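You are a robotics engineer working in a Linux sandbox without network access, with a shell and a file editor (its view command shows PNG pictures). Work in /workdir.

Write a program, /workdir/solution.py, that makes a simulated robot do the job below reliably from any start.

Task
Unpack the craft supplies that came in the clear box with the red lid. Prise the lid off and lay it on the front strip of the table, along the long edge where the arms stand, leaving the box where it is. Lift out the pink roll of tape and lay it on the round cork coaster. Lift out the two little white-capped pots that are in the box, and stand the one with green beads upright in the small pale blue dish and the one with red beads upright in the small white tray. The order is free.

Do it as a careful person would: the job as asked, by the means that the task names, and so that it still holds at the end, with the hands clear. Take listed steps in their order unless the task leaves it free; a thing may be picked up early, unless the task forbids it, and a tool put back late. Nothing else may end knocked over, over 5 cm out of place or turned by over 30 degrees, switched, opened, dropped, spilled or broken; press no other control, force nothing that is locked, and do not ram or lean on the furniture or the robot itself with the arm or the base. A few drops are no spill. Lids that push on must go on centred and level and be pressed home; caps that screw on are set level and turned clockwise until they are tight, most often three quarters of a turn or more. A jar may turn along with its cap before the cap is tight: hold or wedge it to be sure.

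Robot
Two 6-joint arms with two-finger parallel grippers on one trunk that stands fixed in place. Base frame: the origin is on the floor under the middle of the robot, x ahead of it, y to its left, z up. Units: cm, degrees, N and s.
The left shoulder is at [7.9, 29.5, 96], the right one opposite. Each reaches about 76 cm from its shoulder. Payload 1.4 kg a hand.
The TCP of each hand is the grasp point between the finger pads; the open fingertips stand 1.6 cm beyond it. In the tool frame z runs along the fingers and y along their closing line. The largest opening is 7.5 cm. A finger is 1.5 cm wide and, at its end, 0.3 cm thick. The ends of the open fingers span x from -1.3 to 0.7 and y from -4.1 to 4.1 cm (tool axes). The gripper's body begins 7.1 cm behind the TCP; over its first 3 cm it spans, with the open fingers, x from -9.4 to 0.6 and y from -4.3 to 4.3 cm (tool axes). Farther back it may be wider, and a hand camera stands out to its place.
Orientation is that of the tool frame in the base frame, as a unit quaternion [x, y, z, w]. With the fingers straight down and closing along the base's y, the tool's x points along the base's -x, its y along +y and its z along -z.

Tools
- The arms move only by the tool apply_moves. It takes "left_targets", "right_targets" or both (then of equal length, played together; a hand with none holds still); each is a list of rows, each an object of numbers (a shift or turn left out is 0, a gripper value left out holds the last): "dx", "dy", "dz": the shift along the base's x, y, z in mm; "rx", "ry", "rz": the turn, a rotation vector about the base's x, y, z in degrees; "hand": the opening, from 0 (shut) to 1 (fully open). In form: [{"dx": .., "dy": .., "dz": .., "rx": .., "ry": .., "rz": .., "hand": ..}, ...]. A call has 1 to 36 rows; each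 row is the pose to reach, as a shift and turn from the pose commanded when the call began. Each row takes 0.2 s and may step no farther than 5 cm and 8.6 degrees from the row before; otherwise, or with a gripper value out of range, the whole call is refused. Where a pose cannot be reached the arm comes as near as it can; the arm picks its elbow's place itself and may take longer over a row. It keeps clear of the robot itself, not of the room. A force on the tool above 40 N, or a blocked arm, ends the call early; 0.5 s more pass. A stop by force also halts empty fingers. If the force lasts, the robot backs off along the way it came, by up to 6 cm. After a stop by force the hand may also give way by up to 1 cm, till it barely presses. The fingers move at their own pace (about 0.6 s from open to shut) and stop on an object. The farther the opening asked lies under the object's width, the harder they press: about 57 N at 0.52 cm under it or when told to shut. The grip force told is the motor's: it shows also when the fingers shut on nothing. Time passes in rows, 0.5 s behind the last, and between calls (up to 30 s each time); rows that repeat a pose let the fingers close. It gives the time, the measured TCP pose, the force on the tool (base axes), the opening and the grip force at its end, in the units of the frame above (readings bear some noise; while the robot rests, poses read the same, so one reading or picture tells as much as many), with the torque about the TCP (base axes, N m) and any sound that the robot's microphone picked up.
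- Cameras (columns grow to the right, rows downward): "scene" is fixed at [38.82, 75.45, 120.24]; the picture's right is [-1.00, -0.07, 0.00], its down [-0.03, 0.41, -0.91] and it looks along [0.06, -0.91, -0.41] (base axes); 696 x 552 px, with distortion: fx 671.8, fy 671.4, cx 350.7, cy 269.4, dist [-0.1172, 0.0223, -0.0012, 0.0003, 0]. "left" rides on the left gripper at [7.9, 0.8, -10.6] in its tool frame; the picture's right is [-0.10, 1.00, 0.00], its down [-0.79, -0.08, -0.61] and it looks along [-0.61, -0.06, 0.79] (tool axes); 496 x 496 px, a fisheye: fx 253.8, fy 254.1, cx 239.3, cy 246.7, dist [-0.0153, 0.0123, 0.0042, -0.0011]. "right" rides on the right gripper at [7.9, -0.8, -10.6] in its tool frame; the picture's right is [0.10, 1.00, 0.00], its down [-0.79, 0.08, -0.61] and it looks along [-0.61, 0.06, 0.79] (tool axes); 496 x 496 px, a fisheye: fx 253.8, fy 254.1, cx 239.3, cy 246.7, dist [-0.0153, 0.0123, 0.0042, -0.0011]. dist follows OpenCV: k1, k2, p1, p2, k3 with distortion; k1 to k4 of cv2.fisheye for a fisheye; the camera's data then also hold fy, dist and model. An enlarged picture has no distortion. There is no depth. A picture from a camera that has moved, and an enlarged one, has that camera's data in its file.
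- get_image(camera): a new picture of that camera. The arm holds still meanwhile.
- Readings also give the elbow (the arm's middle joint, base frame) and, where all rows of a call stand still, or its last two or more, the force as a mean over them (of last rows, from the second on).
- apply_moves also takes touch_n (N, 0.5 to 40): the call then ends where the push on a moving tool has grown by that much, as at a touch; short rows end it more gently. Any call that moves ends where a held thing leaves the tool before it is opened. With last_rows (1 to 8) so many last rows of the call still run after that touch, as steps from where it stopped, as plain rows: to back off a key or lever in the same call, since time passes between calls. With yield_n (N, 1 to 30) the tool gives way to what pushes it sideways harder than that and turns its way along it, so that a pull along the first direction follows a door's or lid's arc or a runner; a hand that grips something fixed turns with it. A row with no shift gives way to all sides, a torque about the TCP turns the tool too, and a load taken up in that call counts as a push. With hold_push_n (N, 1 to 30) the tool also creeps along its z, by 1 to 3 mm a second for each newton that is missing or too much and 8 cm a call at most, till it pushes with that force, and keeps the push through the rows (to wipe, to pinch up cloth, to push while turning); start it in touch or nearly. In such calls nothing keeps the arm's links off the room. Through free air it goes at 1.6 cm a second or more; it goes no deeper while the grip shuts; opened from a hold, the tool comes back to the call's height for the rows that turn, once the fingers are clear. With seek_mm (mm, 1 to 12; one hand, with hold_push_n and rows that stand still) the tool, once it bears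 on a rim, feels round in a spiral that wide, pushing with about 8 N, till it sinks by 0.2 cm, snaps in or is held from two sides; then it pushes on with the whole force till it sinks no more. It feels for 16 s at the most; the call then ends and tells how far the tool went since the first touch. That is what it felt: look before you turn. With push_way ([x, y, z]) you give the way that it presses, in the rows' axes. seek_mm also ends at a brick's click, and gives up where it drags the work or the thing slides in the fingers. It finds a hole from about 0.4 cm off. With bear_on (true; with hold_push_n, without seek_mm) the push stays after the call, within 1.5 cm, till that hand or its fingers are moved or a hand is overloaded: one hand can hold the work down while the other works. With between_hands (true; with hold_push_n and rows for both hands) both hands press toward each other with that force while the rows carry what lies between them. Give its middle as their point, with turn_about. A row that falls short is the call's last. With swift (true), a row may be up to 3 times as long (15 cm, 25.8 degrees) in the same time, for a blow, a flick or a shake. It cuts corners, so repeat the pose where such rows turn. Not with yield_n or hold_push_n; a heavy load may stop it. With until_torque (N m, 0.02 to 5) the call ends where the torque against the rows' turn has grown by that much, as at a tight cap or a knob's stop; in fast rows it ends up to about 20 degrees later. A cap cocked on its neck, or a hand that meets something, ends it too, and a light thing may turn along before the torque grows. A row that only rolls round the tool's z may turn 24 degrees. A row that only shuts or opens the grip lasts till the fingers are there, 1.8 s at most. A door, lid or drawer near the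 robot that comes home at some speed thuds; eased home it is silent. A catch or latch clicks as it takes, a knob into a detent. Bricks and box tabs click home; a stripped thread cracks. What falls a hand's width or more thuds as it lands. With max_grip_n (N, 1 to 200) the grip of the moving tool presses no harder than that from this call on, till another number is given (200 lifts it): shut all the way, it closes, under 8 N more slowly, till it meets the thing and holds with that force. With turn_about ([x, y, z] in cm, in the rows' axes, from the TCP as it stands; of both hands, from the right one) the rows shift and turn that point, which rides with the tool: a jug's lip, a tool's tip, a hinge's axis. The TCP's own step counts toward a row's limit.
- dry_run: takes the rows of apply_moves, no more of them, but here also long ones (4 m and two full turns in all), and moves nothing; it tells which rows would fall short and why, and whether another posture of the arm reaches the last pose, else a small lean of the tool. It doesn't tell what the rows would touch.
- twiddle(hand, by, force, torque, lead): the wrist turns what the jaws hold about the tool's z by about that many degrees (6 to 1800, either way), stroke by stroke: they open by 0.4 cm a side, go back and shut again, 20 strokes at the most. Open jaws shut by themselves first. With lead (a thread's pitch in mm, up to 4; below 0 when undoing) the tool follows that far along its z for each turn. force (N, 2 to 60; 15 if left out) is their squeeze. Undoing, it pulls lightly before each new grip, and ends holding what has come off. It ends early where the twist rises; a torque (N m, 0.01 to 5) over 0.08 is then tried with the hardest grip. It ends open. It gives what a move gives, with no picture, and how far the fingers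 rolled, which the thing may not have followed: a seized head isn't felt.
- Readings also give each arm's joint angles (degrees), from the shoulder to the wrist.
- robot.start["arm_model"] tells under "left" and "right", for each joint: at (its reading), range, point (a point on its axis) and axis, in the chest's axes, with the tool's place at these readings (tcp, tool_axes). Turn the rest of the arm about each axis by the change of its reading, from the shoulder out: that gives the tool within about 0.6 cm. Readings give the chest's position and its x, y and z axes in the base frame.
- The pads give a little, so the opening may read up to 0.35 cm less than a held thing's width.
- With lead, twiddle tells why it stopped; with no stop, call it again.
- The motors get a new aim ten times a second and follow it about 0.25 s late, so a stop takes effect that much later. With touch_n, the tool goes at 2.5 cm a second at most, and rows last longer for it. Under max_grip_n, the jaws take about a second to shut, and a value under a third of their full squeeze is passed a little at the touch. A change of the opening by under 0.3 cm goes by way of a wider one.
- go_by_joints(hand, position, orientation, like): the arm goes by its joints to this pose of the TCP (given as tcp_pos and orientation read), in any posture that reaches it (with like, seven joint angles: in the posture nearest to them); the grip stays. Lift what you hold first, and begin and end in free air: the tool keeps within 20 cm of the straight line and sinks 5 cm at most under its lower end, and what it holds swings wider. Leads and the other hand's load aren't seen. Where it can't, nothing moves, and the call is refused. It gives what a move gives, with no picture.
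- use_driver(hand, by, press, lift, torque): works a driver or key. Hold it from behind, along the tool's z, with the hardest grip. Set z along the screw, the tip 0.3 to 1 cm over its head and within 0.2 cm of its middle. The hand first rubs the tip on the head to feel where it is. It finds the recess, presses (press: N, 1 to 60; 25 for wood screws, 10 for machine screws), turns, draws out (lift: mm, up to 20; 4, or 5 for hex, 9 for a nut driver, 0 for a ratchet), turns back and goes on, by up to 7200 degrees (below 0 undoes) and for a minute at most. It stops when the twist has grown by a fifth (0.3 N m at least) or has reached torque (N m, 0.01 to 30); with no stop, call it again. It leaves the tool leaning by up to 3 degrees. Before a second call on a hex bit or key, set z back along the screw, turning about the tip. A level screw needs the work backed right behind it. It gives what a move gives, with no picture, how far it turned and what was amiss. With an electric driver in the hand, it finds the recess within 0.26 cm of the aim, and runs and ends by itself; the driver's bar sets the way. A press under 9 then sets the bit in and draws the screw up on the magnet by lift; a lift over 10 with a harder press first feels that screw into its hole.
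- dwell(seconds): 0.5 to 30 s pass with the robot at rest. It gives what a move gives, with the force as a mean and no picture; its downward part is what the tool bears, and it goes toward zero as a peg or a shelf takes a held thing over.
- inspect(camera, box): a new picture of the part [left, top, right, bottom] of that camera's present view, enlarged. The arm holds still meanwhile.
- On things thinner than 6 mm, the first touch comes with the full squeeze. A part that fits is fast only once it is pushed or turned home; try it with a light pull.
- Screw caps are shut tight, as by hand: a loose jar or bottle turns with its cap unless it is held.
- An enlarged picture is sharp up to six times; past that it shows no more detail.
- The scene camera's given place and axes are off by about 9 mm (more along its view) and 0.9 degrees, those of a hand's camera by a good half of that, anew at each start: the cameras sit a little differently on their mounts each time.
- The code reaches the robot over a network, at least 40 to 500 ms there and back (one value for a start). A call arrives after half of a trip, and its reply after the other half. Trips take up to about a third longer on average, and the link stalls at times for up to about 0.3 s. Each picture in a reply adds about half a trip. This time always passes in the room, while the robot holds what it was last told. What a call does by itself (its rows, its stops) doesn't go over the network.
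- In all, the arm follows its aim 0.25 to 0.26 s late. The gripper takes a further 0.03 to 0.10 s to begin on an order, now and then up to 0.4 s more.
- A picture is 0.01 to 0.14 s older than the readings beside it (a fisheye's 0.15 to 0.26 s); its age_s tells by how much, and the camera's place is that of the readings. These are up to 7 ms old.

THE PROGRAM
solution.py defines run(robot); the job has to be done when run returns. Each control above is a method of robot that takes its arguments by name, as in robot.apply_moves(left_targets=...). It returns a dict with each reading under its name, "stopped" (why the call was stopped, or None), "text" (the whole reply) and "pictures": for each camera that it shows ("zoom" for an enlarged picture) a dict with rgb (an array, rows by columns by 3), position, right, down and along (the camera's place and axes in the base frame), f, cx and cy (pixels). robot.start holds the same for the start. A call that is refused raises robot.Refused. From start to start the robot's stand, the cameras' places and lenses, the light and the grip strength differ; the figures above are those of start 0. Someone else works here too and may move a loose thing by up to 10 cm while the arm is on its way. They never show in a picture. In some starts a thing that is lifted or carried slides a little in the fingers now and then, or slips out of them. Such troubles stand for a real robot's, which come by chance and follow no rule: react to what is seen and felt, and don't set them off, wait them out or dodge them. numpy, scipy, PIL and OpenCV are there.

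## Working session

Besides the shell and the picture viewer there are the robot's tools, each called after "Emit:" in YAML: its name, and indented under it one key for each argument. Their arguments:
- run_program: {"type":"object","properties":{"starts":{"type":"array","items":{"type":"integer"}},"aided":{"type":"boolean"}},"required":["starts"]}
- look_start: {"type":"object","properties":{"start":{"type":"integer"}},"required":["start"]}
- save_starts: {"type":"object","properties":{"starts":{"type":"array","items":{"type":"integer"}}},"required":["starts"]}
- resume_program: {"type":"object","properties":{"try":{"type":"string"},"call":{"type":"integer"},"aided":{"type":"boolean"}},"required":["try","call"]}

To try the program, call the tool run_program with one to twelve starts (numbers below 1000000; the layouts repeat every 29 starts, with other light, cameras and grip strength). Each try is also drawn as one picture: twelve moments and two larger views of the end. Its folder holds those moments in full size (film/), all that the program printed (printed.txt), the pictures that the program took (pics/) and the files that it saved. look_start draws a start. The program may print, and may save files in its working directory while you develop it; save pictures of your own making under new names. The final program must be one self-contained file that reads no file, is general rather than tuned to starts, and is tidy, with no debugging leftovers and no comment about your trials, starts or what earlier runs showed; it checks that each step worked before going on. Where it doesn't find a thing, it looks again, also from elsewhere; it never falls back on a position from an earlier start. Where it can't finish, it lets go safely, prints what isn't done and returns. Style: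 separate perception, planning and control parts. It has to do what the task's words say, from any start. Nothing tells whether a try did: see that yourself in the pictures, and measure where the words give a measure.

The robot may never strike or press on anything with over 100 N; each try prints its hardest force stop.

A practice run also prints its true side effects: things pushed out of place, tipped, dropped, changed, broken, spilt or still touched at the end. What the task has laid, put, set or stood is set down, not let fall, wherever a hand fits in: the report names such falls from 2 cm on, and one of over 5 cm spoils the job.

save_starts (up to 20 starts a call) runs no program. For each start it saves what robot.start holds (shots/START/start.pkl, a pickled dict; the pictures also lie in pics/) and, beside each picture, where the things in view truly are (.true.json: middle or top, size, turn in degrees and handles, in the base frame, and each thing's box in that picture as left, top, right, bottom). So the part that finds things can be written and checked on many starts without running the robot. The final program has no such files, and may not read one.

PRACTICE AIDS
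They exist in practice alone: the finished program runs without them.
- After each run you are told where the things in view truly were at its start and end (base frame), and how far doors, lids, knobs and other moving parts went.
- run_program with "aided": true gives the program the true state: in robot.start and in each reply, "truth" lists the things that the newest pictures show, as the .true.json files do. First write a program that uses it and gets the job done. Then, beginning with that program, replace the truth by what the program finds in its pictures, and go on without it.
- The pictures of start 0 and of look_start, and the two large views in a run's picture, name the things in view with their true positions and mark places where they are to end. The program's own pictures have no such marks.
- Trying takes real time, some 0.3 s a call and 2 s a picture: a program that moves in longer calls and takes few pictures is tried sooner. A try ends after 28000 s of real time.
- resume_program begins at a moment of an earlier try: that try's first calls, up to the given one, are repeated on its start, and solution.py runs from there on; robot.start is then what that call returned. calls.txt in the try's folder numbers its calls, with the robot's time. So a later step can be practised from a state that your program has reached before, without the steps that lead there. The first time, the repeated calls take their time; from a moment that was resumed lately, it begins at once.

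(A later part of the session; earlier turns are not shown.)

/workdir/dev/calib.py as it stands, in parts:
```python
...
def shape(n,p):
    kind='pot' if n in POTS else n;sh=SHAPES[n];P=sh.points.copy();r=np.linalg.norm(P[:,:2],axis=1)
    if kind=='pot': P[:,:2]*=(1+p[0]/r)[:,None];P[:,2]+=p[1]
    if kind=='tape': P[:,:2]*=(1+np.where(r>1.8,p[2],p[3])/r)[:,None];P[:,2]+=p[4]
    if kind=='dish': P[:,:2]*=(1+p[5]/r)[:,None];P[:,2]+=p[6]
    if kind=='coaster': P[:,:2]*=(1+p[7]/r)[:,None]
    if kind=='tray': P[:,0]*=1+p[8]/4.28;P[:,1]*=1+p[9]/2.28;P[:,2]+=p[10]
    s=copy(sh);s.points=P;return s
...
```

```bash
cd /workdir; for s in 107 109; do tail -4 runs/036_start$s/moves.txt | cut -c1-220; grep -E "TXT|MOVE|TRUE box" runs/036_start$s/notes.txt | tail -5 | cut -c1-260; done; grep TXT runs/036_start105/notes.txt | grep -v heard | cut -c1-260 | head; head -12 runs/036_start105/moves.txt | cut -c1-200
```

```text
114s MOVE l goal [46.5 7.6 81.3] off [-0.09 -2.53  0.02] [-1. -4. -3.] cmd-read [0.0 2.8 0.1] q [16. 49. 88. 20. 44. 22.] sag [-1.9 0.0 -0.2 2.7 -0.1 -0.1] 
114s MOVE r goal [46.6 -4.8 81.3] off [-0.02  2.82  0.03] [ 2. -3.  2.] cmd-read [0.1 -2.9 0.5] q [19. 56. 75. 30. 41. 26.] sag [-1.7 -0.5 0.0 2.9 0.5 -1.3] 
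116s MOVE l goal [46.5 8.4 85.3] off [-1.73 -3.44  0.73] [-4. -2. -4.] cmd-read [1.8 5.0 -0.3] q [15. 44. 92. 20. 34. 23.] sag [-1.9 0.0 -0.2 2.7 -0.1 -0.1] the arm fell short of its aim
116s MOVE r goal [46.6 -5.6 85.3] off [-1.5   2.91 -2.38] [ 1. -1.  2.] cmd-read [1.5 -4.5 2.9] q [18. 53. 81. 27. 36. 27.] sag [-1.7 -0.5 0.0 2.9 0.5 -1.3] the arm fell short of its aim
114s v17 MOVE l goal [46.5 7.6 81.3] off [-0.09 -2.53  0.02] [-1. -4. -3.] cmd-read [0.0 2.8 0.1] q [16. 49. 88. 20. 44. 22.] sag [-1.9 0.0 -0.2 2.7 -0.1 -0.1] 
114s v17 MOVE r goal [46.6 -4.8 81.3] off [-0.02  2.82  0.03] [ 2. -3.  2.] cmd-read [0.1 -2.9 0.5] q [19. 56. 75. 30. 41. 26.] sag [-1.7 -0.5 0.0 2.9 0.5 -1.3] 
116s v17    TRUE box [45.7, 2.0, 80.3] 3 22
116s v17 MOVE l goal [46.5 8.4 85.3] off [-1.73 -3.44  0.73] [-4. -2. -4.] cmd-read [1.8 5.0 -0.3] q [15. 44. 92. 20. 34. 23.] sag [-1.9 0.0 -0.2 2.7 -0.1 -0.1] the arm fell short of its aim
116s v17 MOVE r goal [46.6 -5.6 85.3] off [-1.5   2.91 -2.38] [ 1. -1.  2.] cmd-read [1.5 -4.5 2.9] q [18. 53. 81. 27. 36. 27.] sag [-1.7 -0.5 0.0 2.9 0.5 -1.3] the arm fell short of its aim
313s MOVE l goal [37.4 8.7 81.2] off [ 0.16 -2.52  0.18] [-0. -3. -1.] cmd-read [-0.3 2.6 0.1] q [ 21.  36. 111.  12.  49.  28.] sag [-2.2 0.0 0.6 1.7 -0.8 -1.5] 
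313s MOVE r goal [37.6 -3.4 81.2] off [0.01 2.49 0.22] [ 2. -4.  2.] cmd-read [-0.2 -2.7 -0.1] q [ 28.  35. 112.   2.  53.  31.] sag [-2.0 -0.1 0.1 3.2 -0.6 -1.0] 
314s MOVE l goal [37.4 9.6 85.3] off [ 0.9  -2.35 -0.55] [-2. -5.  1.] cmd-read [-1.2 3.8 0.7] q [ 16.  32. 117.   2.  39.  31.] sag [-2.2 0.0 0.6 1.7 -0.8 -1.5] the arm fell short of its aim
314s MOVE r goal [37.6 -4.4 85.3] off [0.29 3.51 2.79] [ 9. -5.  2.] cmd-read [-0.5 -5.3 -2.9] q [ 24.  29. 117.  -9.  38.  37.] sag [-2.0 -0.1 0.1 3.2 -0.6 -1.0] the arm fell short of its aim
313s v47 MOVE l goal [37.4 8.7 81.2] off [ 0.16 -2.52  0.18] [-0. -3. -1.] cmd-read [-0.3 2.6 0.1] q [ 21.  36. 111.  12.  49.  28.] sag [-2.2 0.0 0.6 1.7 -0.8 -1.5] 
313s v47 MOVE r goal [37.6 -3.4 81.2] off [0.01 2.49 0.22] [ 2. -4.  2.] cmd-read [-0.2 -2.7 -0.1] q [ 28.  35. 112.   2.  53.  31.] sag [-2.0 -0.1 0.1 3.2 -0.6 -1.0] 
314s v47    TRUE box [38.9, 2.2, 82.3] 0 25
314s v47 MOVE l goal [37.4 9.6 85.3] off [ 0.9  -2.35 -0.55] [-2. -5.  1.] cmd-read [-1.2 3.8 0.7] q [ 16.  32. 117.   2.  39.  31.] sag [-2.2 0.0 0.6 1.7 -0.8 -1.5] the arm fell short of its aim
314s v47 MOVE r goal [37.6 -4.4 85.3] off [0.29 3.51 2.79] [ 9. -5.  2.] cmd-read [-0.5 -5.3 -2.9] q [ 24.  29. 117.  -9.  38.  37.] sag [-2.0 -0.1 0.1 3.2 -0.6 -1.0] the arm fell short of its aim
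 37s v5 TXT stopped in row 6 (left hand): the arm was blocked (hand on something outside); the commanded pose is now the measured one []
117s v15 TXT stopped in row 6 (left hand): the arm was blocked (hand on something outside); the commanded pose is now the measured one []
348s v45 TXT stopped in row 6 (left hand): the arm was blocked (hand on something outside); the commanded pose is now the measured one []
  4s MOVE l goal [46.1 17.5 90.4] off [-0.02  0.02  0.05] [ 1.  0. -0.] cmd-read [0.1 0.1 -0.2] q [-2. 47. 75. 62. 28. -7.] sag [-0.0 0.1 0.0 -0.1 -0.3 -0.1] 
  4s MOVE r goal [46.0 -3.1 90.4] off [ 0.04 -0.03  0.09] [-0. -0.  0.] cmd-read [0.2 -0.0 -0.3] q [15. 41. 87. 22. 31. 29.] sag [0.0 0.0 0.2 -0.3 -0.0 0.1] 
  9s MOVE l goal [46.0 16.0 85.6] off [ 0.03  0.14 -0.04] [-0. -0. -0.] cmd-read [-0.3 -0.3 -0.4] q [-1. 54. 80. 50. 20. -6.] sag [0.1 -0.0 0.2 -0.4 -0.2 0.4] 
  9s MOVE r goal [45.9 -1.4 85.6] off [-0.11 -0.03 -0.02] [-0.  0.  0.] cmd-read [-0.4 0.1 -0.5] q [17. 48. 95. -3. 27. 39.] sag [0.0 0.1 0.1 -0.5 -0.1 0.2] 
 13s MOVE l goal [46.0 14.8 83.5] off [-0.1  -0.04 -0.11] [ 0.  0. -0.] cmd-read [-0.3 -0.2 -0.3] q [ 0. 58. 83. 41. 14. -3.] sag [0.0 -0.1 0.2 -0.5 -0.3 0.5] 
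 13s MOVE r goal [45.9 -0.2 83.5] off [-0.01 -0.07 -0.05] [ 0.  0. -0.] cmd-read [-0.5 0.1 -0.5] q [ 18.  54.  99. -27.  22.  52.] sag [0.1 0.1 -0.1 -0.2 -0.1 0.1] 
 21s MOVE l goal [46.0 14.1 80.7] off [0.41 0.02 0.13] [-0. -1.  0.] cmd-read [0.3 -0.0 0.6] q [ 1. 63. 83. 30.  9.  2.] sag [0.1 -0.5 0.8 -1.9 -0.3 1.1] 
 21s MOVE r goal [46.0 0.6 80.7] off [-0.01  0.01 -0.1 ] [ 0.  0. -0.] cmd-read [-0.1 0.0 -0.4] q [ 19.  62.  98. -44.  21.  62.] sag [0.0 0.3 -0.1 0.2 -0.1 -0.1] 
 23s MOVE l goal [46.0 13.0 80.7] off [-0.09  0.   -0.11] [-0. -0.  0.] cmd-read [0.1 -0.2 0.5] q [ 2. 61. 89. 18.  9. 11.] sag [0.1 -0.5 0.8 -1.9 -0.3 1.1] 
 23s MOVE r goal [46.0 1.7 80.7] off [-0.03 -0.04 -0.11] [0. 0. 0.] cmd-read [0.0 0.2 -0.4] q [ 20.  62.  97. -45.  22.  63.] sag [0.0 0.3 -0.1 0.2 -0.1 -0.1] 
 25s MOVE l goal [46.0 12.8 81.3] off [-0.12  0.02 -0.12] [0. 0. 0.] cmd-read [0.4 -0.2 0.8] q [ 2. 60. 88. 19. 10. 11.] sag [0.1 -0.5 0.8 -1.9 -0.3 1.1] 
 25s MOVE r goal [46.0 1.9 81.3] off [-0.24 -0.12 -0.59] [-0.  1.  0.] cmd-read [0.1 0.3 0.7] q [ 20.  62.  98. -44.  22.  63.] sag [0.0 0.3 -0.1 0.2 -0.1 -0.1] 
```

```bash
cd /workdir && ls runs/036_start107/film | tr '\n' ' '; python - <<'E'
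import cv2,glob
a=[cv2.imread(sorted(glob.glob('/workdir/runs/036_start%d/film/*'%s))[-1]) for s in (107,109)]
print([x.shape for x in a])
h=min(x.shape[0] for x in a)
im=cv2.hconcat([x[:h] for x in a]);k=1300/im.shape[1]
cv2.imwrite('/tmp/m.png',cv2.resize(im,None,fx=k,fy=k))
E
```

```text
00_0s.png 01_12s.png 02_23s.png 03_28s.png 04_40s.png 05_52s.png 06_63s.png 07_76s.png 08_88s.png 09_94s.png 10_105s.png 11_116s.png [(400, 640, 3), (400, 640, 3)]
```

```bash
cd /workdir; ls; ls src dev; wc -l src/*; cat src/1_base.py src/3_ctl.py
```

```text
dev
mont.py
pics
runs
shots
solution.py
src
src_v1
start0
dev:
__pycache__
aided.py
bench.py
brief.sh
build.sh
calib.py
ctl.py
ctl2.py
det.py
det2.py
devsol.sh
ed.py
edge.py
exp.py
fallback_v1.py
final.sh
fitmodel.py
kin.py
last.sh
main.py
main_v1.py
mont.py
replay.py
show.py
t.py
t2.py
truecam.py
util.py
vis.py
vl.py
wrapper.py

src:
1_base.py
2_see.py
2b_table.py
2c_things.py
2d_scene.py
3_ctl.py
4_plan.py
5_job.py
  142 src/1_base.py
  254 src/2_see.py
   60 src/2b_table.py
  155 src/2c_things.py
  194 src/2d_scene.py
  245 src/3_ctl.py
  162 src/4_plan.py
  456 src/5_job.py
 1668 total
"""Unpack the craft box: prise off its lid, then set out the two bead pots and the roll of tape.

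The file has five parts: geometry, perception, control, planning and the job itself.
Lengths are in cm, angles in degrees and forces in N, all in the robot's base frame.
"""
import re
from contextlib import suppress
from copy import copy
from dataclasses import dataclass, replace
from itertools import product

import cv2
import numpy as np
from scipy.ndimage import gaussian_filter1d
from scipy.optimize import least_squares, lsq_linear
from scipy.spatial.transform import Rotation

# ======================================================================================
# Geometry, and the shapes of the gripper and of the things
# ======================================================================================

UP = np.array([0.0, 0.0, 1.0])


def unit(v):
    v = np.asarray(v, float)
    return v / (np.linalg.norm(v, axis=-1, keepdims=True) + 1e-12)


def turn(rotvec):
    return Rotation.from_rotvec(np.radians(rotvec)).as_matrix()


def rotvec(matrix):
    return np.degrees(Rotation.from_matrix(matrix).as_rotvec())


def frame_of(axes):
    """The rotation matrix nearest to three given axes."""
    return Rotation.from_matrix(np.array(axes, float).T).as_matrix()


def yawed(angle):
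    return turn([0, 0, angle])


def heading(v):
    return float(np.degrees(np.arctan2(v[1], v[0])))


def wrap(angle, period=360):
    return (angle + period / 2) % period - period / 2


def apart(a, b):
    """Distance between two points, seen from above."""
    return float(np.hypot(a[0] - b[0], a[1] - b[1]))


class Pose:
    """A rigid frame; `@` chains frames or carries points out of the frame."""

    def __init__(self, p=(0, 0, 0), R=np.eye(3)):
        self.p, self.R = np.array(p, float), R

    def __matmul__(self, other):
        if isinstance(other, Pose):
            return Pose(self.p + self.R @ other.p, self.R @ other.R)
        return np.asarray(other, float) @ self.R.T + self.p

    def inv(self):
        return Pose(-self.R.T @ self.p, self.R.T)

    def raised(self, dz):
        return Pose(self.p + dz * UP, self.R)

    def nudged(self, twist):
        """Shifted by the first three numbers, and turned about its own origin by the last three."""
        return Pose(self.p + twist[:3], turn(twist[3:]) @ self.R)

    def twist_to(self, other):
        return np.r_[other.p - self.p, rotvec(other.R @ self.R.T)]

    def toward(self, other, share):
        return self.nudged(share * self.twist_to(other))

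    def steps_to(self, other, step, angle):
        needed = np.linalg.norm(self.twist_to(other).reshape(2, 3), axis=1) / [step, angle]
        return max(1, int(np.ceil(needed.max())))

    @property
    def yaw(self):
        return heading(self.R[:, 0])


def rounded_rect(half_x, half_y, radius, z, per_corner=8):
    """Anticlockwise points on the corners of a level rounded rectangle."""
    points = []
    for k, (sx, sy) in enumerate([(1, 1), (-1, 1), (-1, -1), (1, -1)]):
        t = np.linspace(0, np.pi / 2, per_corner) + k * np.pi / 2
        points.append(np.c_[sx * (half_x - radius) + radius * np.cos(t),
                            sy * (half_y - radius) + radius * np.sin(t), np.full(per_corner, z)])
    return np.vstack(points)


def circle(radius, z, count=48):
    t = np.linspace(0, 2 * np.pi, count, endpoint=False)
    return np.c_[radius * np.cos(t), radius * np.sin(t), np.full(count, z)]


def along(corners, step):
    """Evenly spread points of a polyline, and its direction at each."""
    points, ways = [], []
    for a, b in zip(corners, corners[1:]):
        count = max(1, round(np.linalg.norm(b - a) / step))
        points.append(a + (b - a) * ((np.arange(count) + 0.5) / count)[:, None])
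        ways.append(np.tile(unit(b - a), (count, 1)))
    return np.vstack(points), np.vstack(ways)


# The gripper, in its tool frame.
FULL_OPENING = 7.5
TIP = np.array([0.0, 0.0, 1.6])
FINGER_OUTLINE = np.array([          # as the hand's camera sees it; y counts from the pad
    [0.89, 2.06, -5], [0.89, 1.15, -2.8], [0.89, 0.63, -1.6], [0.89, 0.32, 0], [0.61, 0.27, 1.6],
    [0.61, 0, 1.6], [-0.47, 0, 1.6], [-1.85, 0, 0], [-3.11, 0, -2], [-4.45, 0, -4]])

# The lid, about its middle, with x along it: its body and the two tabs at its ends.
LID_HALF = np.array([8.48, 4.9, 0.83])
LID_PARTS = [np.vstack([rounded_rect(8.48, 4.9, 2.95, -0.83), rounded_rect(8.48, 4.9, 2.95, 0.73),
                        rounded_rect(8.35, 4.77, 2.82, 0.83)])]
LID_PARTS += [np.array([[end * x, y, z] for x in (8.37, 8.62) for y in (-2.5, 2.5) for z in (-1.74, 0.38)])
              for end in (1, -1)]
LID_RIM, LID_RIM_WIDTH = 4.33, 1.15  # the middle of the raised rim along the long sides
LID_RECESS = 0.55                    # the floor inside that rim
LID_SEATED, LID_LOOSE, LID_LYING = 5.95, 6.1, 1.3     # heights of its middle over the table

# The box and the small things, with heights over what they stand on.
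BOX_HEIGHT, BOX_FLOOR = 6.1, 0.4
BOX_WALL = 4.15                      # half the outer width just under the lid
POT_RADIUS, CAP_RADIUS, POT_HEIGHT, CAP_HEIGHT = 1.35, 1.55, 4.7, 0.9
TAPE_RADIUS, TAPE_HOLE, TAPE_HEIGHT = 2.2, 1.45, 1.5


# ======================================================================================
# Control
# ======================================================================================

SIDES = ("left", "right")


class Chain:
    """Kinematics of one arm."""

    JOINTS = [0, 1, 3, 4, 5, 6]      # of the seven readings, those that belong to a real joint
    WEIGHTS = np.repeat([1.0, 0.05], 3)      # where a pose is out of reach, the tool leans rather than falls short

    def __init__(self, model, chest):
        self.rest, self.range = (np.array(model[key], float)[self.JOINTS].T for key in ("at", "range"))
        self.points = chest @ np.array(model["point"])[self.JOINTS]
        self.axes = unit(np.array(model["axis"])[self.JOINTS]) @ chest.R.T
        self.tool = chest @ Pose(model["tcp"], frame_of(model["tool_axes"]))

    def forward(self, q):
        """The tool's pose, and its twist for a degree of each joint."""
        frame, points, axes = Pose(), [], []
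        for point, axis, spin in zip(self.points, self.axes, turn(self.axes * (q - self.rest)[:, None])):
            points.append(frame @ point)
            axes.append(frame.R @ axis)
            frame = frame @ Pose(point - spin @ point, spin)
        tool = frame @ self.tool
        return tool, np.hstack([np.radians(np.cross(axes, tool.p - np.array(points))), axes]).T

    def inverse(self, goal, q, limits=None):
        """Joint angles within the limits that come nearest to the goal, and by how much they miss it."""
        low, high = self.range if limits is None else limits
        q = np.clip(q, low, high)
        for _ in range(30):
            tool, jacobian = self.forward(q)
            error = tool.twist_to(goal) * self.WEIGHTS
            system = np.vstack([jacobian * self.WEIGHTS[:, None], 0.003 * np.eye(6)])
            bounds = np.maximum(low - q, -15), np.minimum(high - q, 15)
            step = lsq_linear(system, np.r_[error, np.zeros(6)], bounds, "bvls").x
            q = q + step
            if np.abs(step).max() < 0.02:
                break
        return q, float(np.linalg.norm(error))


class Arm:
    """One arm: where it truly is, and what must be commanded to get it somewhere.

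    The readings err by the zeros of the joints and the place of the arm's foot, which stay, and by
    some play at the tool, which changes with the posture. The cameras keep the belief in them up to date.
    """

    BLOCKS = {"zeros": (1.0, 1.2, 1.8, 2.5, 2.2, 2.2), "foot": (3, 3, 3), "play": (0.25, 0.25, 0.25, 0.7, 0.7, 0.7)}
    DEAD_BAND = np.array([0.2, 0.62, 0.4, 0.3, 0.4, 0.25])     # lag of each joint by friction
    STIFFNESS = np.array([1.31, 1.31, 1.31, 0.175, 0.52, 0.175])       # N m per degree
    MARGINS = np.array([1.5, 1.5, 28, 1.5, 1.5, 1.5])          # from the joints' stops; the elbow stays bent
    RESERVE = np.array([4, 4, 7, 5, 3, 4])                     # what a plan keeps on top of these
    CATCH_UP = 0.8                   # degrees a row by which a joint's reading may drift from its true angle

    def __init__(self, name, reply, belief):
        self.name, self.side, self.belief = name, 1 if name == "left" else -1, belief
        self.chain = Chain(reply["arm_model"][name], Pose(reply["chest position"], frame_of(reply["chest axes"])))
        self.mount = Pose()          # the true camera from the given one, in the tool frame
        self.sag = np.zeros(6)       # the joints' steady lag, learnt on the way
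        self.lead = np.zeros(6)      # the way in which each joint was last driven
        self.read(reply)
        self.commanded = self.last_look = self.reading
        for block, spread in self.BLOCKS.items():
            belief.set((name, block), 0, spread)
        belief.learn(self.error_rows()[:3], np.zeros(3), 0.7 ** 2 * np.eye(3))   # the TCP's place is read fairly well

    def read(self, reply):
        self.reading = Pose(reply[self.name + "_tcp_pos"],
                            Rotation.from_quat(reply[self.name + "_orientation"]).as_matrix())
        self.opening = reply[self.name + "_opening"]
        self.q = self.chain.inverse(self.reading, np.array(reply[self.name + "_joint angles"])[Chain.JOINTS])[0]

    @property
    def errors(self):
        """The believed error of the joints, and the twist of the tool beyond that."""
        zeros, foot, play = (self.belief[self.name, block] for block in self.BLOCKS)
        return zeros, play + np.r_[foot, 0, 0, 0]

    def error_rows(self):
        """How the true tool twists with the belief's numbers."""
        zeros, foot, play = (self.belief.rows((self.name, block)) for block in self.BLOCKS)
        return self.chain.forward(self.q + self.errors[0])[1] @ zeros + np.eye(6, 3) @ foot + play

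    def pose_at(self, q):
        zeros, twist = self.errors
        return self.chain.forward(q + zeros)[0].nudged(twist)

    @property
    def pose(self):
        return self.pose_at(self.q)

    @property
    def shoulder(self):
        return self.chain.points[0]

    def view(self, picture):
        """The view of a picture just taken. The farther the arm has come since the last, the more its play has changed."""
        keep = 0.97 * np.exp(-np.linalg.norm(self.last_look.twist_to(self.reading) / np.repeat([40, 80], 3)))
        self.belief.drift((self.name, "play"), (1 - keep ** 2) * np.diag(self.BLOCKS["play"]) ** 2, keep)
        self.last_look = self.reading
        view = View(picture, self.pose @ self.mount @ self.reading.inv())
        view.hide_gripper(self.pose, self.opening)
        return view

    def joints_for(self, pose, q, reserve=0.0):
        """The joint readings at which the tool truly comes nearest to a pose, and its miss there.
        Both the true joints and the readings have to stay within their limits."""
        zeros, twist = self.errors
        limits = self.chain.range + np.outer([1, -1], self.MARGINS + reserve * self.RESERVE)
        true, short = self.chain.inverse(pose, q, limits)
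        q, miss = self.chain.inverse(self.chain.forward(true)[0].nudged(-twist), q + zeros, limits + zeros)
        return q - zeros, short + miss

    def reaches(self, *poses, reserve=1.0):
        q = self.chain.rest
        for pose in poses:
            q, miss = self.joints_for(pose, q, reserve)
            if miss > 0.02:
                return False
        return True

    def commands(self, path, loads=None):
        """For each pose of a path, the pose to command and the least number of rows to get there.

        Each joint is led by its friction, sag and load; a load is a force and the point of the tool
        at which it is to be exerted. Near a straight elbow or a flat wrist the true joints part quickly
        from the readings, and the tool strays unless the arm goes slowly.
        """
        q, slack, out = self.q, self.q, []
        true = self.chain.inverse(self.pose, q)[0]
        for k, pose in enumerate(path):
            offset, q = true - q, self.joints_for(pose, q)[0]
            true = self.chain.inverse(self.pose_at(q), true)[0]
            slack = np.clip(slack, q - 0.15, q + 0.15)
            self.lead = (q - slack) / 0.15
            aim = q + self.sag + self.DEAD_BAND * self.lead
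            if loads is not None:
                force, point = loads[k]
                wrench = np.r_[np.degrees(force), np.cross(pose.R @ point, force)] / 100
                aim = aim + self.chain.forward(true)[1].T @ wrench / self.STIFFNESS
            command = self.chain.forward(np.clip(aim, *(self.chain.range + [[0.3], [-0.3]])))[0]
            out.append((command, int(np.ceil(np.abs(true - q - offset).max() / self.CATCH_UP))))
        return out

    def learn_sag(self):
        """After a move through free air: what of the joints' lag is not friction."""
        lag = self.chain.inverse(self.commanded, self.q)[0] - self.q
        self.sag = np.where(np.abs(self.lead) > 0.99,
                            0.4 * self.sag + 0.6 * (lag - self.DEAD_BAND * self.lead),
                            np.clip(self.sag, lag - 1.2 * self.DEAD_BAND, lag + 1.2 * self.DEAD_BAND))


class Rig:
    """The robot's controls: both arms, the cameras and the microphone."""

    MAX_ROWS = 36

    def __init__(self, robot):
        self.robot, self.sounds, self.swaying = robot, [], False
        blocks = {(name, block): len(spread) for name in SIDES for block, spread in Arm.BLOCKS.items()}
        self.belief = Belief({**blocks, **Scene.BLOCKS})
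        self.arms = [Arm(name, robot.start, self.belief) for name in SIDES]

    def take(self, reply):
        for arm in self.arms:
            if arm.name + "_tcp_pos" in reply:
                arm.read(reply)
        for line in reply["text"].splitlines():
            if line.startswith("heard"):
                self.sounds += re.findall(r"[a-z]+", line)[1:]
        return reply

    def picture(self, camera):
        """A picture, once the arms have come to rest."""
        if self.swaying:
            self.take(self.robot.dwell(seconds=1.0))
            self.swaying = False
        return self.take(self.robot.get_image(camera=camera))["pictures"][camera]

    def look(self, arm):
        return arm.view(self.picture(arm.name))

    def play(self, commands, openings=None, **options):
        """Run equally long lists of commands. Returns why it stopped early, or None."""
        rows, last = [], {arm: arm.commanded for arm in commands}
        for step in zip(*commands.values()):
            poses, least = zip(*step)
            row = dict(zip(commands, poses))
            count = max(*least, *(last[arm].steps_to(row[arm], 4.8, 8.3) for arm in row))
            rows += [{arm: last[arm].toward(row[arm], (k + 1) / count) for arm in row} for k in range(count)]
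            last = row
        for first in range(0, len(rows), self.MAX_ROWS):
            chunk = rows[first:first + self.MAX_ROWS]
            targets = {arm.name + "_targets": [self.row(arm, row[arm], (openings or {}).get(arm)) for row in chunk]
                       for arm in commands}
            reply, self.swaying = self.take(self.robot.apply_moves(**targets, **options)), True
            for arm in commands:
                arm.commanded = chunk[-1][arm]
                if reply["stopped"] or arm.name + " hand out of reach" in reply["text"]:
                    arm.commanded, arm.sag, arm.lead = arm.reading, np.zeros(6), np.zeros(6)
            if reply["stopped"]:
                return reply["stopped"]
        return None

    @staticmethod
    def row(arm, pose, opening):
        numbers = np.r_[10 * (pose.p - arm.commanded.p), rotvec(pose.R @ arm.commanded.R.T)]
        row = dict(zip(("dx", "dy", "dz", "rx", "ry", "rz"), map(float, numbers)))
        if opening is not None:
            row["hand"] = min(1.0, opening / FULL_OPENING)
        return row

    def move(self, goals, step=3.0, opening=None, exact=False, touching=False):
        """Straight moves of one or both arms. `exact` takes up what is left of the way;
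        `touching` says that something may be in the way."""
        for _ in range(3 if exact else 1):
            starts = {arm: arm.pose for arm in goals}
            count = max(starts[arm].steps_to(goal, step, 6) for arm, goal in goals.items())
            pace = np.minimum(1, np.minimum(np.arange(1, count + 4), np.arange(count + 3, 0, -1)) / 3)
            shares = np.cumsum(pace) / pace.sum()            # gently off, and gently to rest
            commands = {arm: arm.commands([starts[arm].toward(goal, share) for share in shares])
                        for arm, goal in goals.items()}
            stopped = self.play(commands, dict.fromkeys(goals, opening))
            if stopped:
                return stopped
            short = max(np.linalg.norm(arm.pose.p - goal.p) for arm, goal in goals.items())
            if not touching:
                if short > 3:
                    return "the arm fell short of its aim"
                for arm in goals:
                    arm.learn_sag()
            if short < 0.15:
                break
        return None

    def grip(self, arm, opening, force=200):
        """Work the fingers, with the arm at rest."""
        return self.play({arm: [(arm.commanded, 4)]}, {arm: opening}, max_grip_n=force)
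```

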